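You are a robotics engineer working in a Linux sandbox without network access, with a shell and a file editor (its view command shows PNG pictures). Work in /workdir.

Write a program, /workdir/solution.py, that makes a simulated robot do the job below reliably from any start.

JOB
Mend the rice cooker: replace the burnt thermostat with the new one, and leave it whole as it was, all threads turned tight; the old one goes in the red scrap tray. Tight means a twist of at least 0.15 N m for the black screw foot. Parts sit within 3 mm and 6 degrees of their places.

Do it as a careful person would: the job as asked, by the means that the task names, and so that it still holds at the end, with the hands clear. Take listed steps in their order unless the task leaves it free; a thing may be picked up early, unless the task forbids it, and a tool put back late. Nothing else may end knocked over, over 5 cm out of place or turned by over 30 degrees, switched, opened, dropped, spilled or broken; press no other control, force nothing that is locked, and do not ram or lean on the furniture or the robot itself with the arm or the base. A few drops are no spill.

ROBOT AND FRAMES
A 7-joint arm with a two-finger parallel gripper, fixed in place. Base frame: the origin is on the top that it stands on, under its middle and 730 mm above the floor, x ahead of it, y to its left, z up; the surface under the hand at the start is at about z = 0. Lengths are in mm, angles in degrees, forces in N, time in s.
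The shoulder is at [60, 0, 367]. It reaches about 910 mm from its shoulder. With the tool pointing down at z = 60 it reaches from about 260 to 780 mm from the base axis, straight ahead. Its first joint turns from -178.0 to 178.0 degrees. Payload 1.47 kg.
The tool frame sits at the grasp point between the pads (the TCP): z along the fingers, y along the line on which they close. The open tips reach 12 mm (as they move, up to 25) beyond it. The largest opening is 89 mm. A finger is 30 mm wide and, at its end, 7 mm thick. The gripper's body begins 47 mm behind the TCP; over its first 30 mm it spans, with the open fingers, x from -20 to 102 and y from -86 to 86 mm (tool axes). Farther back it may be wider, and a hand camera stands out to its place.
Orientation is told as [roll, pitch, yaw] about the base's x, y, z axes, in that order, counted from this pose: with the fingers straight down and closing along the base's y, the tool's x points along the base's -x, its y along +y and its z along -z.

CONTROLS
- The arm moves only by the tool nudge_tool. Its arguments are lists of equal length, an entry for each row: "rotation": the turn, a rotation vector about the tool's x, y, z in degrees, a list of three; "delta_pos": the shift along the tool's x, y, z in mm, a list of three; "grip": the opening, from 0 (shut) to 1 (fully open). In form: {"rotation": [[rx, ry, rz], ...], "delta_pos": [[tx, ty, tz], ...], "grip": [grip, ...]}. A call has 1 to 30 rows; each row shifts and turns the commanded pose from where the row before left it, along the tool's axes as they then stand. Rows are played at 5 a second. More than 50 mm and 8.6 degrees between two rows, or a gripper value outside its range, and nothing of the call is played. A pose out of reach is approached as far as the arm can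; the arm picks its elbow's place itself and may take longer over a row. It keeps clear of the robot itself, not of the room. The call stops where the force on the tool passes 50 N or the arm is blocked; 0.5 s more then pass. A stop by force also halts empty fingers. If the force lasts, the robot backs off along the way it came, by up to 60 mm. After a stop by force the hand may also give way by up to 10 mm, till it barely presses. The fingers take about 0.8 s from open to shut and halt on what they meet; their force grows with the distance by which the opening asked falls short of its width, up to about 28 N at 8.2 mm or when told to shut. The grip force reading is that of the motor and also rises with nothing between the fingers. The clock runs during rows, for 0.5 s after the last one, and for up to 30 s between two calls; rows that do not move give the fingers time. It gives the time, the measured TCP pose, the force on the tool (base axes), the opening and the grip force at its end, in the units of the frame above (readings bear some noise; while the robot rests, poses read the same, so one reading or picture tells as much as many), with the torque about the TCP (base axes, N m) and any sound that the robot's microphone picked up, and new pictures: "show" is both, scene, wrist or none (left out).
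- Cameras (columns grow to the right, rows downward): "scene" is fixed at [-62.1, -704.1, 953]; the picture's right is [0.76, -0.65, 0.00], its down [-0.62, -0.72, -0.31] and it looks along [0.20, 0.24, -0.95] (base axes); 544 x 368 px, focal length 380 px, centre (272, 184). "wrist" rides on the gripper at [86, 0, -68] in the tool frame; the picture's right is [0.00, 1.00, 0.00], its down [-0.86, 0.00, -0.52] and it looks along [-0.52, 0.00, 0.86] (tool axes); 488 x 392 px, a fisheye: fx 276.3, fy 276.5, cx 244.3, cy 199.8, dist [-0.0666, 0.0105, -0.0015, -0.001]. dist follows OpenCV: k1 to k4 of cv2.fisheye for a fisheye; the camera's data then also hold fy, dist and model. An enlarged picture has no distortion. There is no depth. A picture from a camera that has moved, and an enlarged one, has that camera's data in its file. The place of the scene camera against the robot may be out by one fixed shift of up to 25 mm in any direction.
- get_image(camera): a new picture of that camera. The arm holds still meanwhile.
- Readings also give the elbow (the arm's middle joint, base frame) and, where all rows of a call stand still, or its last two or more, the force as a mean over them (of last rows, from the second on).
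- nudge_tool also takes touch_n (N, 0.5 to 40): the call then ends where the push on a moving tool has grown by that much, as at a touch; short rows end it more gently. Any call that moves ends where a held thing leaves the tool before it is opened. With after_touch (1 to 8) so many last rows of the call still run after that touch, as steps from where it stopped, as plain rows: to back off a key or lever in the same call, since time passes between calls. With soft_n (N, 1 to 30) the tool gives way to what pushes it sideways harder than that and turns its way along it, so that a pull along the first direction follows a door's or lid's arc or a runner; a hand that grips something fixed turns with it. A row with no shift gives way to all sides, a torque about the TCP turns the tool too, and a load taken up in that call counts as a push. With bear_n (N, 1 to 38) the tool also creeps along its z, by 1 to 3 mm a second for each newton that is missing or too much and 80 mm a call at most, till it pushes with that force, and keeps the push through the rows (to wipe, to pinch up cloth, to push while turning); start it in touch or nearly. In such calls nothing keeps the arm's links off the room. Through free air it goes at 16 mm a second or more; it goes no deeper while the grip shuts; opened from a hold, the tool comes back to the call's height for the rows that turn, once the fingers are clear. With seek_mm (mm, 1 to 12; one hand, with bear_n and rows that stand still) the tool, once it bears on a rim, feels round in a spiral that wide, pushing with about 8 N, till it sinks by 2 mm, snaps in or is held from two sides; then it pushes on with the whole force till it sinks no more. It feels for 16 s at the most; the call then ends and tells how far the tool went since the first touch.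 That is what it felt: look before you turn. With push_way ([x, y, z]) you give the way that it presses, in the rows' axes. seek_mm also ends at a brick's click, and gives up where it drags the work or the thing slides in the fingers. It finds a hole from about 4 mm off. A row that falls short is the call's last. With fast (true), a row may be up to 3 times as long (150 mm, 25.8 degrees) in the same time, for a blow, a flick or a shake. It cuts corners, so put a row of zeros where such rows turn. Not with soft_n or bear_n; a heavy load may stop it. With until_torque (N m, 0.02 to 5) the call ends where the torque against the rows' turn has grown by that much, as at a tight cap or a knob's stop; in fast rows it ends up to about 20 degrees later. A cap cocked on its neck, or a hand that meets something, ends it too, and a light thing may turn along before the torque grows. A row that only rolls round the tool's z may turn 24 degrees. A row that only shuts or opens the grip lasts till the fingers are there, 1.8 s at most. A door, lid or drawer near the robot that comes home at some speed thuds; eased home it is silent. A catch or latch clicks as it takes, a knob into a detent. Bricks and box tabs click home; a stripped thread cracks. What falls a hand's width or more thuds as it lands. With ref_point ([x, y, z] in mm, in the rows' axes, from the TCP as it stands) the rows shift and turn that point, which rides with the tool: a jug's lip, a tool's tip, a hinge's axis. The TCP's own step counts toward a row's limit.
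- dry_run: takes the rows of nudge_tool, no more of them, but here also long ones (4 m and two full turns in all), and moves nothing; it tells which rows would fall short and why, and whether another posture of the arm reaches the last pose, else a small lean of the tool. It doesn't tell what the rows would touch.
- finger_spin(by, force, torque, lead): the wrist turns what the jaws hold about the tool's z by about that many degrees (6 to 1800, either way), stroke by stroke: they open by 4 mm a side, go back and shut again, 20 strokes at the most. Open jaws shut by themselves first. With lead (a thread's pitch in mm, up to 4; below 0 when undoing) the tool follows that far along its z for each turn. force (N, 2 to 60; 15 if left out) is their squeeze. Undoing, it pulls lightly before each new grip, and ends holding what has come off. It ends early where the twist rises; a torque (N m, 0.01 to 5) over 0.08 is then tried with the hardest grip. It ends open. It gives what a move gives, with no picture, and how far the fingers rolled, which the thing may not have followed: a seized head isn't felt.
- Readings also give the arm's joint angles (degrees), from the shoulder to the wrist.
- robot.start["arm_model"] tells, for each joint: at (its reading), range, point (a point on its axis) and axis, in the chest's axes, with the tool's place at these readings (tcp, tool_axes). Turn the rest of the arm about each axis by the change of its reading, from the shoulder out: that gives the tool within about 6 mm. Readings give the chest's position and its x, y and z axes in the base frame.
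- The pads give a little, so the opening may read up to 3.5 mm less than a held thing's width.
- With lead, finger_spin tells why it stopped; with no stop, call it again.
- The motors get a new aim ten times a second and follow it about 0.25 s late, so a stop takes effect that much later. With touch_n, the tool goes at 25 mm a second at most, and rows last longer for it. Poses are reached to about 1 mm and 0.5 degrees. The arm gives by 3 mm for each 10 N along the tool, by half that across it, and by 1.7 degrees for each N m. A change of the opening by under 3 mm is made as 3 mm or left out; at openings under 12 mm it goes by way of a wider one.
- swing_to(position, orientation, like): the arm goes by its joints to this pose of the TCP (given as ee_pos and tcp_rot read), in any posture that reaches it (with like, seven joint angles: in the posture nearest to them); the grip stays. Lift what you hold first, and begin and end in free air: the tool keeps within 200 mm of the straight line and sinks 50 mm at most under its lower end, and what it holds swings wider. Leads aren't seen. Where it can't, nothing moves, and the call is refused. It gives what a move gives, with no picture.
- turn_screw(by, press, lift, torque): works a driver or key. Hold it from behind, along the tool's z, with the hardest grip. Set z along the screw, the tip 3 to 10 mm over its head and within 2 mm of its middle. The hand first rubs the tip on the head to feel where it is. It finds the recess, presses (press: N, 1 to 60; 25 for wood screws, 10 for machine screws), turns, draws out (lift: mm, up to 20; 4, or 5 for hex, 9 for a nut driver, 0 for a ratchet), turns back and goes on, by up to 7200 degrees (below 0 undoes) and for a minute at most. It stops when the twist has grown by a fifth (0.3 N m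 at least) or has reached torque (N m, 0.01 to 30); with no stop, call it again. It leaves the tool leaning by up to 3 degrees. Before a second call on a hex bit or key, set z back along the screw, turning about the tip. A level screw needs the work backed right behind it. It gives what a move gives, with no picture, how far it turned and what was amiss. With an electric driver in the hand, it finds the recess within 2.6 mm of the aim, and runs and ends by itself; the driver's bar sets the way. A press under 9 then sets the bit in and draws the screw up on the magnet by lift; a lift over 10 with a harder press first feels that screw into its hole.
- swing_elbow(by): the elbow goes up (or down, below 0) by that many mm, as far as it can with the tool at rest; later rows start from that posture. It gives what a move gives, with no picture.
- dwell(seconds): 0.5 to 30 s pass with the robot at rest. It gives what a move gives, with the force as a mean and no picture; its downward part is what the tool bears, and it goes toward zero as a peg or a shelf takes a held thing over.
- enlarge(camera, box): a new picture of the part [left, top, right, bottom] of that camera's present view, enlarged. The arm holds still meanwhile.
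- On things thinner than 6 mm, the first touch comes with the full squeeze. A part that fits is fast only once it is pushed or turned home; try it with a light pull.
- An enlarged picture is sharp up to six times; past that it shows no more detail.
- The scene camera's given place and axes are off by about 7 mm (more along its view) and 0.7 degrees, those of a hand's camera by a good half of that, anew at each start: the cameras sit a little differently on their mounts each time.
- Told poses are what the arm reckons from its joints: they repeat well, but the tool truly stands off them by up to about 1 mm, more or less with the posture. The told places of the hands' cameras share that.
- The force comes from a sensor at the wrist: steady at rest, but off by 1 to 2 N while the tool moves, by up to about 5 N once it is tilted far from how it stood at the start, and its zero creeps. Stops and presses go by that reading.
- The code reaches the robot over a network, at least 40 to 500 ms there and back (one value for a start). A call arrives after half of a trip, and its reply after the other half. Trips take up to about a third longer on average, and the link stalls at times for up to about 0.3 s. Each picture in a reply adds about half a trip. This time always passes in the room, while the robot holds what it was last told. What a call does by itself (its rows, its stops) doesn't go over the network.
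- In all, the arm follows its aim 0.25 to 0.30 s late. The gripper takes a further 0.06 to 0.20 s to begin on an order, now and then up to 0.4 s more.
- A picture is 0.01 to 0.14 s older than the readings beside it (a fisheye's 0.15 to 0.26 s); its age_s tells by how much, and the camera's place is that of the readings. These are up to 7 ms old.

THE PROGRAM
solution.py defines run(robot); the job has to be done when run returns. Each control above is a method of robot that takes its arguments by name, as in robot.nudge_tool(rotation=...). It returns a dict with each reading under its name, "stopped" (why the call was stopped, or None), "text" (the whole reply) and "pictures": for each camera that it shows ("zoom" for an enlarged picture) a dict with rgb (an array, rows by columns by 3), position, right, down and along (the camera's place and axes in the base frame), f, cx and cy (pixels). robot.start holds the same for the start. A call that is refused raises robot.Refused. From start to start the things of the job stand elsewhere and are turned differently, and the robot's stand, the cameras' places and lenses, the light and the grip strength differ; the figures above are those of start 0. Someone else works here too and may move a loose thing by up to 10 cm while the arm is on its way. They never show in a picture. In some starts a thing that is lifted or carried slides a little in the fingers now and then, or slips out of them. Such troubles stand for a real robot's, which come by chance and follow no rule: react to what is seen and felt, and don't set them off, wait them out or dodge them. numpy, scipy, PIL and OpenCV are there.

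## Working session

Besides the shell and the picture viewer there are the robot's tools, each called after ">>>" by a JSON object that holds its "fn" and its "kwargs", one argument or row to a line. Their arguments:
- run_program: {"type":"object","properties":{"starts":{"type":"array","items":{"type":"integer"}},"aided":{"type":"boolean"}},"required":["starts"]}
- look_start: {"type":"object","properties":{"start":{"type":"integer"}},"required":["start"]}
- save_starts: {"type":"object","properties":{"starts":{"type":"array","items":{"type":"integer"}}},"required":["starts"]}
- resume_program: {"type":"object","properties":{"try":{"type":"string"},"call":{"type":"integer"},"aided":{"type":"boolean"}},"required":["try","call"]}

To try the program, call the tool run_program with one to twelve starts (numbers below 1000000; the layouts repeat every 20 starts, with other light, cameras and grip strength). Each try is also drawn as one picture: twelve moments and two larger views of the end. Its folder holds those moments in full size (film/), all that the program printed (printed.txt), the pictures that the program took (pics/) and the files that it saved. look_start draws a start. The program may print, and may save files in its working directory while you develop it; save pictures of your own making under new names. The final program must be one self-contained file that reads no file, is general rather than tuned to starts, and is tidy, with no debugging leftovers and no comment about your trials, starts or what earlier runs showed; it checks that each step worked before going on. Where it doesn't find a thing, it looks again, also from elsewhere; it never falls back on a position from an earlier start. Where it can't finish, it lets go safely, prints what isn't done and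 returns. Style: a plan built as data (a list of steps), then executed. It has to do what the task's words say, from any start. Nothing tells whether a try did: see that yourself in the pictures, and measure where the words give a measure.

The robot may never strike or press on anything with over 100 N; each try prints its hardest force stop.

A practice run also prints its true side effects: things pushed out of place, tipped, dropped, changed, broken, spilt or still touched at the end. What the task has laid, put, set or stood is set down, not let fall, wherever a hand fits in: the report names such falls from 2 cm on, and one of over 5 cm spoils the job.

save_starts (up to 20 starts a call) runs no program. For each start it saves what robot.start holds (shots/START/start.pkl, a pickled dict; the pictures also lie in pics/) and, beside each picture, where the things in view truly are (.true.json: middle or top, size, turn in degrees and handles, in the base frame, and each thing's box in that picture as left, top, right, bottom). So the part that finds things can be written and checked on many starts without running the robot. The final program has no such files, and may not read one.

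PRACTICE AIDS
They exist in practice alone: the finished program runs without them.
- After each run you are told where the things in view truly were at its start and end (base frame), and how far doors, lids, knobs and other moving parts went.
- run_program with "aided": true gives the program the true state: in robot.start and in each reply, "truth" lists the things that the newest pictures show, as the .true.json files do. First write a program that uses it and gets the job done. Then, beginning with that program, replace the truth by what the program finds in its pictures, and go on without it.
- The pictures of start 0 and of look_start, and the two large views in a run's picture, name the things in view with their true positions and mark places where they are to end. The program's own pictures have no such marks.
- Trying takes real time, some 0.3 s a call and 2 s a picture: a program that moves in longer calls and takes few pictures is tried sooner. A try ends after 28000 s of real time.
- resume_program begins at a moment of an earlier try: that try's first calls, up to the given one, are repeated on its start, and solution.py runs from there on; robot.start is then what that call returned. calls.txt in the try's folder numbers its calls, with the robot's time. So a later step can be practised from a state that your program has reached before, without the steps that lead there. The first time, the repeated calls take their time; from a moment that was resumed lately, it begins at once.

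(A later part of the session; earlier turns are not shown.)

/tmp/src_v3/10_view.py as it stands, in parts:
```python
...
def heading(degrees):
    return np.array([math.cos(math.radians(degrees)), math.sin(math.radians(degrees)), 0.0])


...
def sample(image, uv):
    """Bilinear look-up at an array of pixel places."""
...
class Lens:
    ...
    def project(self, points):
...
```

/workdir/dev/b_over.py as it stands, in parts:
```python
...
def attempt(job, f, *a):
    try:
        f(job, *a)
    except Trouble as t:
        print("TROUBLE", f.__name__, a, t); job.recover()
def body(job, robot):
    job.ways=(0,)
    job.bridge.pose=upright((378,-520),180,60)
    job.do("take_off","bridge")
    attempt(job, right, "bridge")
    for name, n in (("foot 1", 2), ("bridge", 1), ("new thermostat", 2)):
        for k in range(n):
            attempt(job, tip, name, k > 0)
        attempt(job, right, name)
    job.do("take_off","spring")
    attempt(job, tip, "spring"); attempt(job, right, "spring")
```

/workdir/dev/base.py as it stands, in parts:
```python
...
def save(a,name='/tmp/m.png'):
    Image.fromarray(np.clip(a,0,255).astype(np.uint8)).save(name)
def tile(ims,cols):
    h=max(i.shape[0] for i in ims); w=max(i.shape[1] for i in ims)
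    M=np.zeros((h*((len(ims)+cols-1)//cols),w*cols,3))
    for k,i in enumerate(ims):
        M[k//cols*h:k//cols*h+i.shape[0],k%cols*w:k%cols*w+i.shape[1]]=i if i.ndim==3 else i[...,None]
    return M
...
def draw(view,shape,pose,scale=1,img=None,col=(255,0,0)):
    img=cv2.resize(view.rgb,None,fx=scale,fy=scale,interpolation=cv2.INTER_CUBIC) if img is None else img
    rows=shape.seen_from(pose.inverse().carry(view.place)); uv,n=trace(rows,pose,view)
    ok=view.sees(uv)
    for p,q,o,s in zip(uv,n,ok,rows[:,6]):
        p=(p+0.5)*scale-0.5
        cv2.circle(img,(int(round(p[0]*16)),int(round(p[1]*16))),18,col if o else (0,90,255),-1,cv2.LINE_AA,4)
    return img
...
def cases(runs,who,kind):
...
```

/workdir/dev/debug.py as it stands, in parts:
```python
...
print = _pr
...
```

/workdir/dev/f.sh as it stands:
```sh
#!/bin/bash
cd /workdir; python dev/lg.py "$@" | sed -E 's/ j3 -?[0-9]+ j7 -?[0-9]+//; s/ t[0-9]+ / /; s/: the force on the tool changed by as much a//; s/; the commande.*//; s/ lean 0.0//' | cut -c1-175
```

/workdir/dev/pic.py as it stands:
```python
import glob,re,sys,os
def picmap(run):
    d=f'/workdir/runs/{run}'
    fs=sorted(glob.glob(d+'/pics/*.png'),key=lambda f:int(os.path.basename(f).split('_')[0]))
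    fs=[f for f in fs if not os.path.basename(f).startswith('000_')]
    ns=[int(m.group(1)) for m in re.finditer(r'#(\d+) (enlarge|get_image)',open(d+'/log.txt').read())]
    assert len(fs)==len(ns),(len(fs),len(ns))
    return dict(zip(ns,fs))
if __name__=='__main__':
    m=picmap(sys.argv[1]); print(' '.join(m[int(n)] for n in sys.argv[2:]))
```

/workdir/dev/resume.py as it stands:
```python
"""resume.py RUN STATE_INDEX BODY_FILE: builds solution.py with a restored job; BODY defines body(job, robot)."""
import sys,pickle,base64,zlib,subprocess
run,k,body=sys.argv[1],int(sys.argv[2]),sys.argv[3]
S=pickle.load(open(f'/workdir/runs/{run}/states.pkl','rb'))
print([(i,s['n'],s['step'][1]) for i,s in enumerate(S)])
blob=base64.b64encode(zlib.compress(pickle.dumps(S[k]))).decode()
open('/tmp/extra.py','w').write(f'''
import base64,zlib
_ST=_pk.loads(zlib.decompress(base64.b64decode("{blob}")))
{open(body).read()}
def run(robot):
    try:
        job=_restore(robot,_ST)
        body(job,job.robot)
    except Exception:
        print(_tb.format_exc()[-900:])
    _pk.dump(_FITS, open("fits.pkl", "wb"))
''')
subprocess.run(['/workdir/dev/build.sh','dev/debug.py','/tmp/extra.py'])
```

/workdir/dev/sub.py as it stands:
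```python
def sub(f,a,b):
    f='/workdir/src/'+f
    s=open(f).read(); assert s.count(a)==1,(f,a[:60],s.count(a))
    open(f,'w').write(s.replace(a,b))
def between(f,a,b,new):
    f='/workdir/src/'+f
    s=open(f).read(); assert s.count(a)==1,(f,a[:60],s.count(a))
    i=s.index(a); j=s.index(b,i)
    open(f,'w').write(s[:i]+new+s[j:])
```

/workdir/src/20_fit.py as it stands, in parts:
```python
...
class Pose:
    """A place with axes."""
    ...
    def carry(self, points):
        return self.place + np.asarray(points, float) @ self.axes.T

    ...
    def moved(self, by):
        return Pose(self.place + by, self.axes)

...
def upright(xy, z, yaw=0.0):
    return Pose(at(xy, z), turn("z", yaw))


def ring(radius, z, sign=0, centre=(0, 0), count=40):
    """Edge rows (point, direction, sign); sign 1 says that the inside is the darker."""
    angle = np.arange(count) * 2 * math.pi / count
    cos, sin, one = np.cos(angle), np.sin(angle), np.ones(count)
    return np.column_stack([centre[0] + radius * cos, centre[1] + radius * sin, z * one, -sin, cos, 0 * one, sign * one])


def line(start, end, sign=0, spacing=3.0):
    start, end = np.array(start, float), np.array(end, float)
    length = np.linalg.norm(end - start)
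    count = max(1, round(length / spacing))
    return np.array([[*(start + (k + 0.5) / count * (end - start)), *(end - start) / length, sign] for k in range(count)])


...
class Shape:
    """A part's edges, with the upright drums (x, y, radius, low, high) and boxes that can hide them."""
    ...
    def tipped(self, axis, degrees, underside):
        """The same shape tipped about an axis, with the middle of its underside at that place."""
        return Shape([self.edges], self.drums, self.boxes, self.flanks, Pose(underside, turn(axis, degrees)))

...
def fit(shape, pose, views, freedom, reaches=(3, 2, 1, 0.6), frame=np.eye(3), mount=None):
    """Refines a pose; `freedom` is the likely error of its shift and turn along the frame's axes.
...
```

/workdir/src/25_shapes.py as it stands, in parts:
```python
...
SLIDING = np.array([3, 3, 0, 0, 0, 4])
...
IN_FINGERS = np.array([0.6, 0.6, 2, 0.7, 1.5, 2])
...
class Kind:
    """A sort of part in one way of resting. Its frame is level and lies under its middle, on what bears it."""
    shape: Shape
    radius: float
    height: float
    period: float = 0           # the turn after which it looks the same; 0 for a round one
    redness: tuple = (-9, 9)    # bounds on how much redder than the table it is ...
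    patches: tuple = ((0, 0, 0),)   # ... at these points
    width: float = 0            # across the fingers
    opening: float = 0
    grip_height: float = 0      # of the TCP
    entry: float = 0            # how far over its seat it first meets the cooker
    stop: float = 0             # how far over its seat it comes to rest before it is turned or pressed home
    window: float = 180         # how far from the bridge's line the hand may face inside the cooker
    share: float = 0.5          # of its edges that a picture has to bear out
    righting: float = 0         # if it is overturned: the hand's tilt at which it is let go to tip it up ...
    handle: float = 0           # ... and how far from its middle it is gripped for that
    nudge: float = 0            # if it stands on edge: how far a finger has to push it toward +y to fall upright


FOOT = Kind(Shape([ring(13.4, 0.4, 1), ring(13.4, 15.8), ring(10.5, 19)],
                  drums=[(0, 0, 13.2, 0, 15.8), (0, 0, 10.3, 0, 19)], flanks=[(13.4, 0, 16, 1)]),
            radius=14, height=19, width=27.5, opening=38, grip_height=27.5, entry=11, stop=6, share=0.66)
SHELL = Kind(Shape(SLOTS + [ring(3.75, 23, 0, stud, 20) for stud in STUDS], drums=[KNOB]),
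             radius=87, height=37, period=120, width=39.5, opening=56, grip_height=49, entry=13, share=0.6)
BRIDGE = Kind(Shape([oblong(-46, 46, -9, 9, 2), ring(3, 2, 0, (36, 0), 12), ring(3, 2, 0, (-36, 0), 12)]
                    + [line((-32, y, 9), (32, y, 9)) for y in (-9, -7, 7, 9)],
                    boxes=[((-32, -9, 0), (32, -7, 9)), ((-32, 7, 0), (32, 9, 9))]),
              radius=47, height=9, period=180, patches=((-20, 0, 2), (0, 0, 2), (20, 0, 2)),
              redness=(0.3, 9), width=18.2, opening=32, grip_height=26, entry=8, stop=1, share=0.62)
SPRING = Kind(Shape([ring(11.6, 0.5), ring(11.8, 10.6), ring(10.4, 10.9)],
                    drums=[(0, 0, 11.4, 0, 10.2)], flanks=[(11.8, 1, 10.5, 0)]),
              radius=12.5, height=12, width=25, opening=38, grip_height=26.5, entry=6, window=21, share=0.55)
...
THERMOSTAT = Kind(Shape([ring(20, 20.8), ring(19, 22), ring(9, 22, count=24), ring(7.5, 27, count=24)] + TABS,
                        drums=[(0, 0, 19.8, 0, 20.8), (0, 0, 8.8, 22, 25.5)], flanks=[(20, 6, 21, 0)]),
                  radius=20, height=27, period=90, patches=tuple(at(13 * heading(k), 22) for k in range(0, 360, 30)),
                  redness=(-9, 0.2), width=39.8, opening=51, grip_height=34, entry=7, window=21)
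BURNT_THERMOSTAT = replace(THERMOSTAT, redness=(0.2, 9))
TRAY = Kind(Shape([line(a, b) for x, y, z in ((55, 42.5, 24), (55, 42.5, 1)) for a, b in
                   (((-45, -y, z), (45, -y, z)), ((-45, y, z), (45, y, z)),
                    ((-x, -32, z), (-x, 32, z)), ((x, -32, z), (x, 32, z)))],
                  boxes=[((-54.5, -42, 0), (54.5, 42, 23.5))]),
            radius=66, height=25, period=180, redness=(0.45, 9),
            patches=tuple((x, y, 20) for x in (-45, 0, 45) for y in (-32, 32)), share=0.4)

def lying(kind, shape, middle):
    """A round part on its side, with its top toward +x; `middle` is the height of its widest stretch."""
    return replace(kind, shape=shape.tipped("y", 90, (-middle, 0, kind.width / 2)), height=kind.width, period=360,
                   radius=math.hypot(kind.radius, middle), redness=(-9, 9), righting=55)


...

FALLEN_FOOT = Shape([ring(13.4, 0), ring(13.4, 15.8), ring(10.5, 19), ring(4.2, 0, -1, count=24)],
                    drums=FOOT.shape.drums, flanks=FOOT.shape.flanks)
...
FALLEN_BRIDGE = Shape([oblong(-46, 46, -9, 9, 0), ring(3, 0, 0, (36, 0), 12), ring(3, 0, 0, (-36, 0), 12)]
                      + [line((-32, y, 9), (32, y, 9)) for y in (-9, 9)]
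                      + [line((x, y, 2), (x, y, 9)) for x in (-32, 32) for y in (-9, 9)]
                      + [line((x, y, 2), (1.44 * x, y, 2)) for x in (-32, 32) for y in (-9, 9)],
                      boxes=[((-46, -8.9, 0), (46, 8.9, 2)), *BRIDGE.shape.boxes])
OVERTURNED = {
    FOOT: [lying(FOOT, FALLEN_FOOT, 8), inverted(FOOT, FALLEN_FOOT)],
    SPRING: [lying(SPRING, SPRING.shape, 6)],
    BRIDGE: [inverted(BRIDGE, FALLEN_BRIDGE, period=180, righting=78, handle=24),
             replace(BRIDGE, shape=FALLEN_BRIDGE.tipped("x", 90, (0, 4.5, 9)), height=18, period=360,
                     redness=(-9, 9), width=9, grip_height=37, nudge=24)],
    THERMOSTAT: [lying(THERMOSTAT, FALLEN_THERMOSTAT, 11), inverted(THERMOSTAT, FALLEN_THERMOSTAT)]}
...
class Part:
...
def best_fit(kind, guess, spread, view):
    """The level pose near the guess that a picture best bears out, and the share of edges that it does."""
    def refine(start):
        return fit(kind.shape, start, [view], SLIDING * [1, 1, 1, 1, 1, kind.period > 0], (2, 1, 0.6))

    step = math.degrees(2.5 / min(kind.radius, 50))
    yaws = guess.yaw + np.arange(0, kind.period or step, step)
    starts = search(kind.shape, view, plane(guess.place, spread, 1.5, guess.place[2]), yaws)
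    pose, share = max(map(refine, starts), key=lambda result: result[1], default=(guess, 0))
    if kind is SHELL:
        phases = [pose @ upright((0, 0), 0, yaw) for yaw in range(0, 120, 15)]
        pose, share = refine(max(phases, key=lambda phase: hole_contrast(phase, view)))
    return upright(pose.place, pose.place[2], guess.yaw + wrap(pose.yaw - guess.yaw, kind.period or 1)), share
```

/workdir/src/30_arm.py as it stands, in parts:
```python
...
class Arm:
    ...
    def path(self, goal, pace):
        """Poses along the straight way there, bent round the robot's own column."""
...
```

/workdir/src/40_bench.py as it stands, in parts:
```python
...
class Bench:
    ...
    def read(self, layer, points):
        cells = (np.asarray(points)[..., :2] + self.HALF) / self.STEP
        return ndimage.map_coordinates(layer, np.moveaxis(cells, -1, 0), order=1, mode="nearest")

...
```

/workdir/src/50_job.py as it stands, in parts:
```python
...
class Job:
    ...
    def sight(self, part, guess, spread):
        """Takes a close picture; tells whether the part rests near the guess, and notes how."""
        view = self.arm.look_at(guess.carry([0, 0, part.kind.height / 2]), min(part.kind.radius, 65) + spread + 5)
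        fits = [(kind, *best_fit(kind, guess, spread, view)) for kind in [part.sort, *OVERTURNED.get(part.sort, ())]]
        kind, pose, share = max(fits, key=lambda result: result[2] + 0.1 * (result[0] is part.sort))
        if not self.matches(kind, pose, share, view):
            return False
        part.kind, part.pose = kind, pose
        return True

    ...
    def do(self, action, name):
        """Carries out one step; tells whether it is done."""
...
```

>>> {"fn": "resume_program", "kwargs": {
  "try": "019_start122",
  "call": 266,
  "aided": true
}}

```text
start 122: the program ran to its end; ended at 921 s after 330 calls; force stops 0; side effects: none; picture: runs/022_start122/film.png
truly, at the start (base frame, mm): new thermostat middle [411.0, -354.0, 14.0], turned -77.0 degrees; cream base shell middle [267.0, -230.0, 107.0], turned -90.0 degrees; black screw foot middle [327.0, -230.0, 121.0], turned -90.0 degrees; black screw foot middle [237.0, -282.0, 121.0], turned -90.0 degrees; black screw foot middle [237.0, -178.0, 121.0], turned -90.0 degrees; scrap tray top [231.0, -591.0, 4.0], turned -8.0 degrees; rice cooker leaflet middle [573.0, -369.0, 133.0], turned -92.0 degrees; large yellow transformer middle [413.0, 48.0, 27.0], turned 90.0 degrees; black round capacitor middle [359.0, 48.0, 22.0], turned -90.0 degrees; green round capacitor middle [251.0, 48.0, 25.0], turned 90.0 degrees; short white header middle [197.0, 48.0, 18.0], turned -90.0 degrees; large brown capacitor middle [305.0, 116.0, 32.0], turned 0.0 degrees; finned heat sink middle [415.0, 116.0, 28.0], turned -90.0 degrees; yellow block capacitor middle [359.0, 116.0, 22.0], turned 0.0 degrees; small teal transformer middle [251.0, 116.0, 22.0], turned -90.0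 degrees
truly, at the end (base frame, mm): new thermostat middle [231.0, -527.0, 14.0], turned -123.0 degrees; coil spring middle [323.0, -498.0, 6.0], turned 26.0 degrees; cream base shell middle [157.0, -432.0, 19.0], turned -121.0 degrees; metal bridge middle [73.0, -578.0, 5.0], turned -159.0 degrees; black screw foot middle [353.0, -419.0, 10.0], turned -6.0 degrees; black screw foot middle [78.0, -300.0, 10.0], turned 2.0 degrees; burnt thermostat middle [267.0, -230.0, 78.0], turned -90.0 degrees; scrap tray top [231.0, -594.0, 4.0], turned -8.0 degrees; red scrap tray middle [231.0, -594.0, 13.0], turned -8.0 degrees; rice cooker leaflet middle [573.0, -369.0, 133.0], turned -92.0 degrees
bridge seen as bridge-side
bridge seen as bridge
foot 1 seen as foot-inv
foot 1 seen as foot-lying
foot 1 seen as foot
bridge seen as bridge-inv
bridge seen as bridge
new thermostat seen as new-inv
TROUBLE right ('new thermostat',) it slipped out of the fingers
spring seen as spring-lying
spring seen as spring
```

```bash
cd /workdir && grep -vE "^   #|COOKER|^ > (pick|release)" runs/022_start122/log.txt | sed -E 's/ lean 0.0//; s/hold \[.*world//' | cut -c1-150
```

```text
 > take_off ['bridge']
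  SEE in_cooker bridge #5 share 0.33 red 0.32 NO [266.76 -230.62 99.57] yaw 90.5 lean 2.1 TRUE [367.0, -514.0, 9.0] z0 0.0 yaw -116.0 tilt 90
 > hunt ['bridge']
  SEE sight bridge-side #9 share 0.92 red 0.61 ok [366.75 -514.06 0.00] yaw -115.1 TRUE [367.0, -514.0, 9.0] z0 0.0 yaw -116.0 tilt 90
      alts bridge 0.28 bridge-inv 0.28 bridge-side 0.92
  SEE sight bridge-side #13 share 0.93 red 0.64 ok [366.37 -514.72 0.00] yaw -115.0 TRUE [367.0, -514.0, 9.0] z0 0.0 yaw -116.0 tilt 90
      alts bridge 0.39 bridge-inv 0.28 bridge-side 0.93
!! bridge seen as bridge-side
  SEE sight bridge #22 share 0.72 red 0.67 ok [378.55 -519.67 0.00] yaw -115.0 TRUE [379.0, -519.0, 5.0] z0 0.0 yaw -116.0 tilt 0
      alts bridge 0.72 bridge-inv 0.77 bridge-side 0.68
  SEE sight bridge #27 share 0.70 red 0.65 ok [378.59 -519.60 0.00] yaw -115.1 TRUE [379.0, -519.0, 5.0] z0 0.0 yaw -116.0 tilt 0
      alts bridge 0.70 bridge-inv 0.75 bridge-side 0.50
!! bridge seen as bridge
  SEE sight foot #32 share 0.94 red 0.03 ok [357.75 -411.83 0.00] yaw -119.6 TRUE [358.0, -412.0, 10.0] z0 0.0 yaw -5.0 tilt 0
      alts foot 0.94 foot-lying 0.46 foot-inv 0.58
 > turn_over ['foot 1']
  TURNPLACE [366.65 -404.85 0.00] yaw 57.1 roll -110 clear [33, 37]
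  SEE sight foot-lying #51 share 0.81 red 0.02 ok [357.07 -410.95 0.00] yaw -120.2 TRUE [357.0, -412.0, 13.0] z0 -5.0 yaw -31.0 tilt 90
      alts foot 0.48 foot-lying 0.81 foot-inv 0.46
 > turn_over ['foot 1']
  TURNPLACE [366.65 -404.85 0.00] yaw 57.1 roll -110 clear [33, 37]
  SEE sight foot-inv #68 share 0.83 red 0.00 ok [356.11 -413.59 0.00] yaw 59.8 TRUE [357.0, -413.0, 10.0] z0 0.0 yaw -56.0 tilt 180
      alts foot 0.44 foot-lying 0.51 foot-inv 0.83
!! foot 1 seen as foot-inv
 > turn_over ['foot 1']
  TURNPLACE [366.65 -404.85 0.00] yaw 57.1 roll -110 clear [33, 37]
  SEE sight foot-lying #85 share 0.88 red 0.14 ok [355.11 -416.22 0.00] yaw 58.0 TRUE [356.0, -415.0, 13.0] z0 -5.0 yaw -32.0 tilt 90
      alts foot 0.48 foot-lying 0.88 foot-inv 0.43
!! foot 1 seen as foot-lying
 > turn_over ['foot 1']
  TURNPLACE [366.65 -404.85 0.00] yaw 57.1 roll -110 clear [33, 37]
  SEE sight foot #104 share 0.87 red 0.08 ok [352.40 -419.18 0.00] yaw 58.0 TRUE [353.0, -419.0, 10.0] z0 0.0 yaw -6.0 tilt 0
      alts foot 0.87 foot-lying 0.36 foot-inv 0.66
!! foot 1 seen as foot
  SEE sight bridge #109 share 0.67 red 0.70 ok [378.29 -519.66 0.00] yaw -114.9 TRUE [379.0, -519.0, 5.0] z0 0.0 yaw -116.0 tilt 0
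      alts bridge 0.67 bridge-inv 0.66 bridge-side 0.47
 > turn_over ['bridge']
  TURNPLACE [66.65 -579.85 0.00] yaw -159.3 roll 70 clear [34, 29]
  HOLD bridge #119 share 0.79  [68.12 -579.21 33.85] yaw -158.8 lean 1.0 TRUE [68.0, -580.0, 39.0] z0 34.0 yaw -159.0 tilt 0
  SEE sight bridge #129 share 0.74 red 0.54 ok [67.10 -580.39 0.00] yaw -159.1 TRUE [68.0, -580.0, 5.0] z0 0.0 yaw -160.0 tilt 0
      alts bridge 0.74 bridge-inv 0.75 bridge-side 0.53
 > turn_over ['bridge']
  TURNPLACE [66.65 -579.85 0.00] yaw -159.3 roll 70 clear [34, 29]
  SEE sight bridge-inv #150 share 0.81 red 0.66 ok [67.53 -580.77 0.00] yaw -159.0 
      alts bridge 0.58 bridge-inv 0.81 bridge-side 0.63
!! bridge seen as bridge-inv
 > turn_over ['bridge']
  TURNPLACE [66.65 -579.85 0.00] yaw -159.3 roll 70 clear [34, 29]
  SEE sight bridge #170 share 0.80 red 0.66 ok [71.47 -578.79 0.00] yaw -158.4 TRUE [73.0, -578.0, 5.0] z0 0.0 yaw -159.0 tilt 0
      alts bridge 0.80 bridge-inv 0.68 bridge-side 0.57
!! bridge seen as bridge
  SEE sight new #175 share 0.94 red 0.00 ok [411.30 -354.89 0.00] yaw 13.7 TRUE [411.0, -354.0, 14.0] z0 0.0 yaw -77.0 tilt 0
      alts new 0.94 new-lying 0.31 new-inv 0.39
 > turn_over ['new thermostat']
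  TURNPLACE [316.65 -504.85 0.00] yaw 46.9 roll -110 clear [44, 35]
  HOLD new #185 share 0.86  [315.35 -504.61 35.62] yaw -3.1 lean 0.6 TRUE [316.0, -504.0, 49.0] z0 35.0 yaw -94.0 tilt 0
  SEE sight new #195 share 0.84 red 0.08 ok [316.16 -504.32 0.00] yaw -3.4 TRUE [317.0, -504.0, 14.0] z0 0.0 yaw -94.0 tilt 0
      alts new 0.84 new-lying 0.39 new-inv 0.53
 > turn_over ['new thermostat']
  TURNPLACE [316.65 -504.85 0.00] yaw 46.9 roll -110 clear [44, 35]
  SEE sight new-lying #214 share 0.82 red -0.00 ok [313.49 -505.20 0.00] yaw -132.9 TRUE [312.0, -507.0, 20.0] z0 -8.0 yaw -43.0 tilt 90
      alts new 0.28 new-lying 0.82 new-inv 0.33
 > turn_over ['new thermostat']
  TURNPLACE [316.65 -504.85 0.00] yaw 46.9 roll -110 clear [44, 42]
  SEE sight new-inv #232 share 0.79 red 0.03 ok [305.45 -513.99 0.00] yaw 47.1 TRUE [306.0, -514.0, 14.0] z0 0.0 yaw 4.0 tilt 180
      alts new 0.39 new-lying 0.35 new-inv 0.79
  SEE sight new-inv #237 share 0.74 red 0.02 ok [305.37 -513.53 0.00] yaw 47.1 TRUE [306.0, -514.0, 14.0] z0 0.0 yaw 4.0 tilt 180
      alts new 0.48 new-lying 0.36 new-inv 0.74
!! new thermostat seen as new-inv
 > turn_over ['new thermostat']
  TURNPLACE [316.65 -504.85 0.00] yaw 46.9 roll -110 clear [44, 35]
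!! TROUBLE right ('new thermostat',) it slipped out of the fingers
 > recover []
 > take_off ['spring']
  SEE in_cooker spring #252 share 0.89 red 0.25 ok [266.68 -230.11 86.12] yaw 90.6 lean 0.8 TRUE [267.0, -230.0, 92.0] z0 86.0 yaw -90.0 tilt 0
 > park []
  SPOT spring [296.8 -470.3]
  HOLD spring #262 share 0.92  [298.29 -470.83 36.06] yaw 79.9 lean 1.8 TRUE [298.0, -470.0, 41.0] z0 35.0 yaw -101.0 tilt 0
  SEE sight spring #272 share 0.80 red 0.12 ok [296.40 -477.22 0.00] yaw 79.9 TRUE [298.0, -471.0, 6.0] z0 0.0 yaw -101.0 tilt 0
      alts spring 0.80 spring-lying 0.64
 > turn_over ['spring']
  TURNPLACE [316.81 -505.26 0.00] yaw 46.9 roll -110 clear [45, 11]
  HOLD spring #281 share 0.75  [316.70 -504.88 32.11] yaw 77.0 lean 2.2 TRUE [320.0, -500.0, 41.0] z0 35.0 yaw -102.0 tilt 0
  SEE sight spring #291 share 0.77 red 0.00 ok [319.81 -500.49 0.00] yaw 77.0 TRUE [320.0, -501.0, 6.0] z0 0.0 yaw -101.0 tilt 0
      alts spring 0.77 spring-lying 0.60
 > turn_over ['spring']
  TURNPLACE [316.81 -505.26 0.00] yaw 46.9 roll -110 clear [45, 11]
  SEE sight spring-lying #311 share 0.82 red 0.08 ok [324.01 -496.08 0.00] yaw 48.3 TRUE [324.0, -497.0, 12.0] z0 -5.0 yaw -42.0 tilt 90
      alts spring 0.61 spring-lying 0.82
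!! spring seen as spring-lying
 > turn_over ['spring']
  TURNPLACE [316.81 -505.26 0.00] yaw 46.9 roll -110 clear [45, 15]
  SEE sight spring #330 share 0.83 red 0.00 ok [322.53 -499.17 0.00] yaw 48.3 TRUE [323.0, -498.0, 6.0] z0 0.0 yaw 26.0 tilt 180
      alts spring 0.83 spring-lying 0.69
!! spring seen as spring
```

View /workdir/runs/022_start122/film.png

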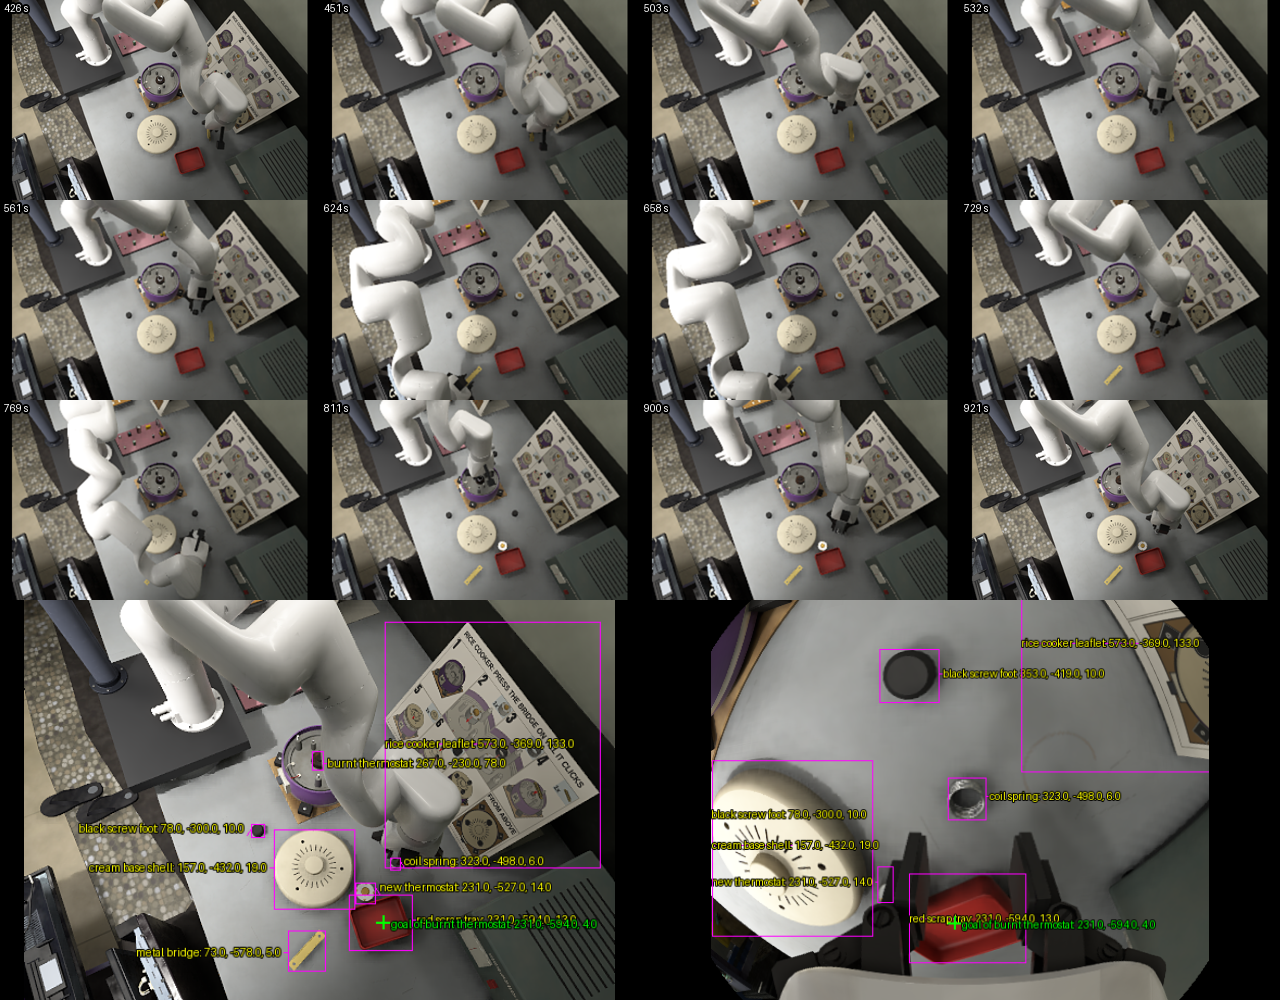

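```bash
cd /workdir && grep -E "#(23[89]|24[0-9]) " runs/022_start122/log.txt | sed -E 's/: the force on the tool.*//' | cut -c1-190; cat > /tmp/t2.py <<'EOF'
exec(open('/workdir/dev/base.py').read())
import re
def picmap(run):
    d=f'/workdir/runs/{run}'
    fs=sorted(glob.glob(d+'/pics/*.png'),key=lambda f:int(os.path.basename(f).split('_')[0]))
    fs=[f for f in fs if not os.path.basename(f).startswith('000_')]
    ns=[int(m.group(1)) for m in re.finditer(r'#(\d+) (enlarge|get_image)',open(d+'/log.txt').read())]
    return dict(zip(ns[::-1],fs[::-1]))
import os
KN={"foot":FOOT,"shell":SHELL,"bridge":BRIDGE,"spring":SPRING,"new":THERMOSTAT,"burnt":BURNT_THERMOSTAT,"tray":TRAY}
ims=[]
for who,kind,ns in (('sight','spring',(272,291,311,330)),('hold','spring',(262,281)),('sight','bridge',(109,129,150,170))):
    for run,f,v in cases(['022_start122'],who,kind):
        if f['n'] in ns:
            k=KN[kind] if '-' not in f['kind'] else OVERTURNED[KN[kind]][0]
            s=400/v.rgb.shape[0]
            ims.append(cv2.resize(v.rgb,None,fx=s,fy=s) if kind=='bridge' else draw(v,k.shape,Pose(f['place'],f['axes']),s))
save(tile(ims,4))
EOF
sed -i 's/    assert len(fs)==len(ns),(len(fs),len(ns))/    assert 0<=len(fs)-len(ns)<=1,(len(fs),len(ns))/; s/return dict(zip(ns,fs))/return dict(zip(ns[::-1],fs[::-1]))/' dev/pic.py; python /tmp/t2.py
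```

```text
   #238 nudge n1 t786 p[305.0 -513.3 93.9] r[0.1 -0.1 -142.8] F[-0.3 -0.3 0.5] Tz0.03 w51.4 g0.0 j3 30 j7 -82   
   #239 nudge n8 t788 p[312.7 -504.1 49.4] r[0.1 -29.9 -133.0] F[-0.3 0.1 0.2] Tz0.05 w51.1 g0.0 j3 11 j7 -52   
   #240 nudge n5 t790 p[313.4 -505.8 49.3] r[0.1 -29.9 -133.0] F[-0.3 -0.1 0.3] Tz0.04 w51.1 g0.1 j3 11 j7 -52   
   #241 nudge n5 t792 p[313.9 -504.5 49.2] r[0.1 -29.9 -133.0] F[-0.5 0.0 0.2] Tz0.06 w51.1 g0.1 j3 11 j7 -52   
   #242 nudge n5 t793 p[313.8 -504.5 31.1] r[0.0 -29.9 -133.0] F[-0.4 0.1 0.1] Tz0.05 w51.4 g0.1 j3 10 j7 -50 {'touch_n': 3.0}  
   #243 nudge n1 t794 p[313.7 -504.4 31.1] r[0.0 -29.9 -132.5] F[-0.3 -0.1 0.2] Tz0.04 w39.6 g28.0 j3 10 j7 -51   
   #244 nudge n2 t796 p[313.6 -504.7 78.5] r[-0.1 -30.1 -132.8] F[-0.6 -0.1 0.1] Tz0.04 w27.8 g0.0 j3 11 j7 -55  stopped in row 2: the held thing left the tool; the commande 
   #245 nudge n4 t797 p[313.6 -504.7 78.5] r[-0.2 -30.1 -132.8] F[-0.6 0.0 0.1] Tz0.04 w27.8 g0.0 j3 11 j7 -55   
   #246 nudge n1 t798 p[313.6 -504.7 78.5] r[-0.2 -30.1 -132.8] F[-0.6 0.0 0.0] Tz0.05 w27.8 g0.1 j3 11 j7 -55   
   #247 nudge n1 t799 p[313.6 -504.7 78.5] r[-0.2 -30.1 -132.8] F[-0.5 0.0 0.0] Tz0.06 w36.3 g0.1 j3 11 j7 -55   
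   #248 nudge n3 t801 p[313.6 -504.2 180.5] r[-0.1 -30.1 -132.8] F[-0.3 -0.2 0.4] Tz0.03 w36.3 g0.1 j3 15 j7 -66   
   #249 nudge n1 t801 p[313.6 -504.2 190.2] r[-0.2 -30.1 -132.8] F[-0.5 -0.3 -0.1] Tz0.03 w36.3 g0.1 j3 15 j7 -67   
```

View /tmp/m.png

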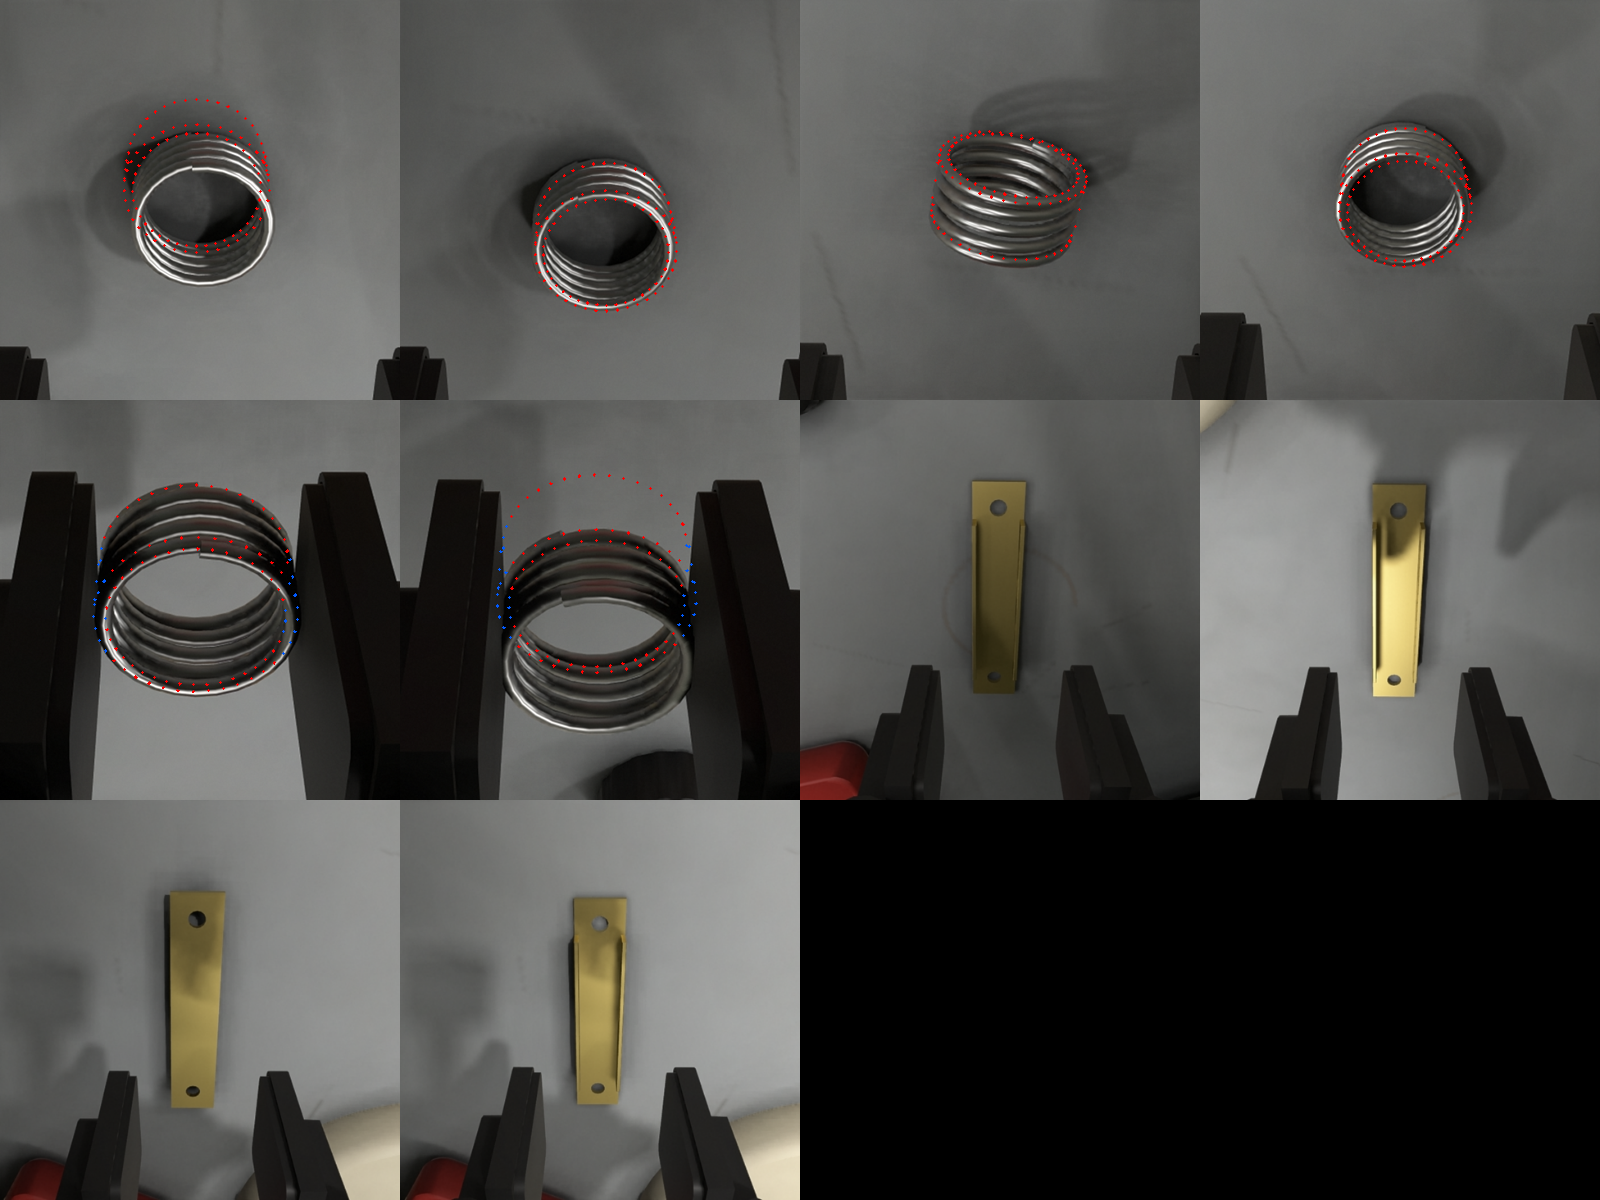

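```bash
cd /workdir && cat > /tmp/t3.py <<'EOF'
exec(open('/workdir/dev/base.py').read())
def spr(zs): return replace(SPRING,shape=Shape([ring(11.6, 0.5), ring(11.8, 10.6), ring(10.4, 10.9)]+[ring(11.8,z) for z in zs],drums=[(0, 0, 11.4, 0, 10.2)], flanks=[(11.8, 1, 10.5, 0)]))
for zs in ((),(3,5.5,8),(2.5,4.3,6.1,7.9)):
    K=spr(zs); L=lying(K,K.shape,6); print(zs)
    for run,f,v in cases(['022_start122'],'sight','spring'):
        t=[t for t in f['truth'] if 'spring' in t['name']][0]
        g=upright(t['centre'],0,f['axes'][1,0]); p,s=best_fit(K,g,15,v); p2,s2=best_fit(L,g,15,v)
        mis=fit(K.shape,Pose(f['place'],f['axes']),[v],SLIDING*[1,1,1,1,1,0],(2,1,.6))[1]
        print('  ',f['n'],f['kind'],(p.place[:2]-t['centre'][:2]).round(1),round(s,2),'at old',round(mis,2),'lying',round(s2,2))
    for run,f,v in list(cases(['022_start122'],'hold','spring'))+list(cases(['022_start122'],'in_cooker','spring')):
        p,s=fit(K.shape,Pose(f['place'],f['axes']),[v],IN_FINGERS*[1,1,1,1,1,0],(2,1,.6)); print('  ',f['who'],f['n'],(p.place-f['place']).round(2),round(s,2),round(f['share'],2))
for run,f,v in list(cases(['022_start122'],'sight','bridge'))+list(cases(['022_start122'],'hold','bridge')):
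    if 'side' in f['kind']: continue
    P=Pose(f['place'],f['axes']); ys=np.arange(-10,10.1,0.5); ys=ys[abs(ys)>4.9]
    g=np.array([[(x,y,9) for x in range(-25,26,2)] for y in ys],float)
    pr=sample(v.tone,v.project(P.carry(g))).mean((1,2))
    print(f['n'],f['kind'],round(v.grain,2),' '.join(f'{x:4.1f}' for x in pr))
print(ys)
EOF
python /tmp/t3.py
```

```text
()
   272 spring [-0.3 -0. ] 0.89 at old 0.76 lying 0.77
   291 spring [ 0.1 -0.2] 0.82 at old 0.81 lying 0.69
   311 spring-lying [-4.2 -3.2] 0.62 at old 0.64 lying 0.68
   330 spring [-0.8 -0.6] 0.75 at old 0.83 lying 0.64
   hold 262 [ 0.03 -0.19  0.23] 0.91 0.92
   hold 281 [ 0.07 -0.02 -0.26] 0.75 0.75
   in_cooker 252 [-0.14  0.03  0.61] 0.79 0.89
(3, 5.5, 8)
   272 spring [0.1 1.4] 0.76 at old 0.67 lying 0.63
   291 spring [ 0.2 -0.1] 0.81 at old 0.82 lying 0.59
   311 spring-lying [-0.2 -0.2] 0.59 at old 0.61 lying 0.82
   330 spring [-0.8 -1.4] 0.85 at old 0.86 lying 0.68
   hold 262 [ 0.13 -0.08  0.26] 0.85 0.92
   hold 281 [ 0.01  0.13 -0.36] 0.48 0.75
   in_cooker 252 [-0.07  0.06  0.57] 0.9 0.89
(2.5, 4.3, 6.1, 7.9)
   272 spring [-0.1  1.2] 0.79 at old 0.68 lying 0.66
   291 spring [ 0.2 -0.2] 0.8 at old 0.74 lying 0.67
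   311 spring-lying [-0.1 -0.3] 0.61 at old 0.59 lying 0.81
   330 spring [ 0.  -0.1] 0.89 at old 0.86 lying 0.6
   hold 262 [ 0.09 -0.09  0.14] 0.87 0.92
   hold 281 [ 0.07 -0.04 -0.25] 0.45 0.75
   in_cooker 252 [-0.06 -0.06  0.42] 0.9 0.89
22 bridge 0.05  8.3  8.4  9.8 11.3 10.8  8.5  7.8  8.9  9.9 10.7 11.1 10.8 10.8 10.7 10.6 10.0  9.6 10.2 10.2  8.2  6.1  6.2
27 bridge 0.05  8.5  8.6 10.2 11.6 10.7  8.3  7.3  7.7  8.8 10.0 10.9 11.4 11.4 11.4 11.4 11.1 10.5 10.8 10.6  7.9  5.5  5.6
109 bridge 0.05  8.3  8.2  8.3  8.1  7.6  6.3  5.6  5.9  6.4  6.7  7.0  7.8  7.8  7.8  7.7  7.6  7.8  8.0  7.7  6.6  5.6  5.9
129 bridge 0.05 11.0 11.0 12.7 14.5 13.0  8.8  6.6  8.0 10.6 12.6 13.7 13.7 13.6 13.6 13.4 12.6 12.0 12.8 12.6  9.4  6.2  6.2
150 bridge-inv 0.05 10.5 10.6 11.2 11.5 11.4 11.3 11.2 11.2 11.1 11.1 11.0 10.4 10.4 10.4 10.4 10.4 10.4 10.5 10.3  8.3  5.5  5.1
170 bridge 0.04 11.2 11.0 11.4 12.0 10.9  8.2  8.0  8.7  9.4 10.1 10.7 11.5 11.4 11.4 11.4 11.2 10.5 11.0 10.6  7.9  5.9  6.0
119 bridge 0.05  6.4  6.6  6.7  6.8  6.7  6.4  6.1  6.2  6.9  7.7  8.3 11.9 11.9 11.9 11.8 11.2 10.5 10.3  9.8  7.8  6.7  6.3
[-10.   -9.5  -9.   -8.5  -8.   -7.5  -7.   -6.5  -6.   -5.5  -5.    5.    5.5   6.    6.5   7.    7.5   8.    8.5   9.    9.5  10. ]
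```

```bash
cd /workdir && python - <<'EOF'
exec(open('/workdir/dev/sub.py').read())
sub('25_shapes.py','''                    + [line((-32, y, 9), (32, y, 9)) for y in (-9, -7, 7, 9)],
                    boxes=[((-32, -9, 0), (32, -7, 9)), ((-32, 7, 0), (32, 9, 9))]),''','''                    + [line((-32 * k, -y * k, 9), (32 * k, -y * k, 9), y < 9) for y in (7.7, 9) for k in (-1, 1)],
                    boxes=[((-32, -9, 0), (32, -7.7, 9)), ((-32, 7.7, 0), (32, 9, 9))]),''')
sub('25_shapes.py','''SPRING = Kind(Shape([ring(11.6, 0.5), ring(11.8, 10.6), ring(10.4, 10.9)],''','''SPRING = Kind(Shape([ring(11.6, 0.5), ring(10.4, 10.9)] + [ring(11.8, z) for z in (2.5, 4.3, 6.1, 7.9, 10.6)],''')
sub('25_shapes.py','''    if kind is SHELL:
        phases =''','''    if kind is SPRING:
        pose, share = max((refine(pose.moved(1.2 * heading(k))) for k in range(0, 360, 60)), key=lambda result: result[1])
    if kind is SHELL:
        phases =''')
EOF
cat > /tmp/t3.py <<'EOF'
exec(open('/workdir/dev/base.py').read())
rng=np.random.default_rng(0)
for run,f,v in cases(['022_start122'],'sight','spring'):
    t=[t for t in f['truth'] if 'spring' in t['name']][0]; o=[]
    for k in range(5):
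        g=upright(t['centre'][:2]+rng.normal(0,3,2),0,rng.uniform(0,360)); p,s=best_fit(SPRING,g,15,v); p2,s2=best_fit(OVERTURNED[SPRING][0],g,15,v)
        o.append(f"{(p.place[:2]-t['centre'][:2]).round(1)} {s:.2f}/{s2:.2f}")
    print(f['n'],f['kind'],*o)
for run,f,v in cases(['022_start122','021_start122'],'sight','bridge'):
    g=Pose(f['place'],f['axes']).moved([1,-2,0]); r=[best_fit(k,g,15,v) for k in [BRIDGE]+OVERTURNED[BRIDGE]]
    print(f['n'],f['kind'],[round(x[1],2) for x in r],(r[0][0].place-f['place']).round(1))
for who in ('hold','in_cooker'):
  for run,f,v in cases(['022_start122','021_start122'],who,'bridge'):
    p,s=fit(BRIDGE.shape,Pose(f['place'],f['axes']),[v],IN_FINGERS,(2,1,.6)); print(who,f['n'],(p.place-f['place']).round(2),round(s,2),round(f['share'],2))
EOF
python /tmp/t3.py
```

```text
272 spring [-0.4 -0.2] 0.90/0.62 [-0.3  0.2] 0.84/0.62 [-0.7 -0.8] 0.87/0.70 [-0.1 -0.2] 0.84/0.60 [-0.2 -0.3] 0.84/0.59
291 spring [ 0.2 -0.9] 0.86/0.61 [-0.1 -0.8] 0.85/0.63 [-0.3 -0.8] 0.85/0.66 [-0.1 -0.8] 0.84/0.65 [-0.1 -0.8] 0.86/0.67
311 spring-lying [-0.6 -2.5] 0.68/0.79 [-0.8 -3.2] 0.72/0.82 [-1.2 -0.9] 0.66/0.77 [-1.3 -1.1] 0.69/0.79 [-3.5 -2.9] 0.74/0.84
330 spring [-0.7 -0.7] 0.90/0.67 [-0.1 -0.1] 0.91/0.62 [-0.1 -0. ] 0.89/0.71 [-0.1 -0.1] 0.89/0.58 [-0.  -0.1] 0.89/0.62
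9 bridge-side [0.33, 0.37, 0.92] [-3.1  7.8  0. ]
13 bridge-side [0.35, 0.5, 0.92] [11.6 -7.3  0. ]
22 bridge [0.86, 0.77, 0.63] [ 0. -0.  0.]
27 bridge [0.81, 0.76, 0.68] [-0.4 -0.8  0. ]
109 bridge [0.86, 0.67, 0.52] [0.3 0.7 0. ]
129 bridge [0.88, 0.69, 0.53] [-0.  -0.1  0. ]
150 bridge-inv [0.57, 0.81, 0.64] [6.8 2.6 0. ]
170 bridge [0.83, 0.79, 0.54] [0.8 0.3 0. ]
9 bridge-side [0.32, 0.38, 0.92] [-3.4  7.1  0. ]
13 bridge-side [0.45, 0.31, 0.93] [11.6 -7.4  0. ]
22 bridge [0.86, 0.76, 0.62] [ 0. -0.  0.]
27 bridge [0.87, 0.75, 0.58] [0. 0. 0.]
hold 119 [0.13 0.03 0.22] 0.77 0.79
hold 35 [-0.2   0.36  1.12] 0.72 0.72
in_cooker 5 [-0.17 -0.22  0.42] 0.31 0.33
in_cooker 5 [ 0.02 -0.04  0.17] 0.37 0.45
in_cooker 52 [ 0.03 -0.24  0.42] 0.88 0.82
```

```bash
cd /workdir && python - <<'EOF'
exec(open('/workdir/dev/sub.py').read())
S,J='25_shapes.py','50_job.py'
sub(S,'''    righting: float = 0 ''','''    doubt: float = 0            # how much better than the upright shape a picture has to bear this one out
    righting: float = 0 ''')
between(S,"def lying(","FALLEN_FOOT =",'''def overturned(kind, shape, **changes):
    return replace(kind, shape=shape, **{"redness": (-9, 9), "doubt": 0.1, **changes})


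def lying(kind, shape, middle, **changes):
    """A round part on its side, with its top toward +x; `middle` is the height of its widest stretch."""
    return overturned(kind, shape.tipped("y", 90, (-middle, 0, kind.width / 2)), height=kind.width, period=360,
                      radius=math.hypot(kind.radius, middle), righting=55, **changes)


def inverted(kind, shape, period=0, righting=55, handle=0):
    return overturned(kind, shape.tipped("y", 180, (0, 0, kind.height)), period=period, righting=righting, handle=handle)


''')
sub(S,"lying(SPRING, SPRING.shape, 6)","lying(SPRING, SPRING.shape, 6, doubt=0.04)")
sub(S,'''             replace(BRIDGE, shape=FALLEN_BRIDGE.tipped("x", 90, (0, 4.5, 9)), height=18, period=360,
                     redness=(-9, 9), width=9, grip_height=37, nudge=24)],''','''             overturned(BRIDGE, FALLEN_BRIDGE.tipped("x", 90, (0, 4.5, 9)), height=18, period=360, width=9,
                        grip_height=37, nudge=24)],''')
sub(J,"result[2] + 0.1 * (result[0] is part.sort))","result[2] - result[0].doubt)")
EOF
python - <<'EOF'
s=open('/workdir/dev/b_over.py').read()
s=s[:s.index('def body')]+'''def body(job, robot):
    job.ways=(0,)
    job.bridge.pose=upright((378,-520),180,60)
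    job.do("take_off","bridge")
    ph=job.press_home; calls=[]
    def fake():
        calls.append(1)
        return ph() if len(calls)>1 else False
    job.press_home=fake
    print("clip", job.do("clip_on","bridge"), len(calls))
    for name, n in (("new thermostat", 2),):
        for k in range(n):
            attempt(job, tip, name, k > 0)
        attempt(job, right, name)
'''
open('/tmp/b2.py','w').write(s)
EOF
python dev/resume.py 019_start122 4 /tmp/b2.py >/dev/null
```

```text
(no output)
```

>>> {"fn": "resume_program", "kwargs": {
  "try": "019_start122",
  "call": 266,
  "aided": true
}}

```text
start 122: the program ran to its end; ended at 725 s after 190 calls; force stops 0; side effects: none; picture: runs/023_start122/film.png
truly, at the start (base frame, mm): new thermostat middle [411.0, -354.0, 14.0], turned -77.0 degrees; cream base shell middle [267.0, -230.0, 107.0], turned -90.0 degrees; black screw foot middle [327.0, -230.0, 121.0], turned -90.0 degrees; black screw foot middle [237.0, -282.0, 121.0], turned -90.0 degrees; black screw foot middle [237.0, -178.0, 121.0], turned -90.0 degrees; scrap tray top [231.0, -591.0, 4.0], turned -8.0 degrees; rice cooker leaflet middle [573.0, -369.0, 133.0], turned -92.0 degrees; large yellow transformer middle [413.0, 48.0, 27.0], turned 90.0 degrees; black round capacitor middle [359.0, 48.0, 22.0], turned -90.0 degrees; green round capacitor middle [251.0, 48.0, 25.0], turned 90.0 degrees; short white header middle [197.0, 48.0, 18.0], turned -90.0 degrees; large brown capacitor middle [305.0, 116.0, 32.0], turned 0.0 degrees; finned heat sink middle [415.0, 116.0, 28.0], turned -90.0 degrees; yellow block capacitor middle [359.0, 116.0, 22.0], turned 0.0 degrees; small teal transformer middle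 [251.0, 116.0, 22.0], turned -90.0 degrees
truly, at the end (base frame, mm): new thermostat middle [305.0, -511.0, 14.0], turned 6.0 degrees; cream base shell middle [157.0, -432.0, 19.0], turned -121.0 degrees; metal bridge middle [267.0, -230.0, 103.0], turned 90.0 degrees; black screw foot middle [78.0, -300.0, 10.0], turned 2.0 degrees; burnt thermostat middle [267.0, -230.0, 78.0], turned -90.0 degrees; scrap tray top [231.0, -591.0, 4.0], turned -8.0 degrees; red scrap tray middle [231.0, -591.0, 13.0], turned -8.0 degrees; rice cooker leaflet middle [573.0, -369.0, 133.0], turned -92.0 degrees
clip True 2
TROUBLE tip ('new thermostat', False) it slipped out of the fingers
new thermostat seen as new-lying
new thermostat seen as new-lying
new thermostat seen as new
```

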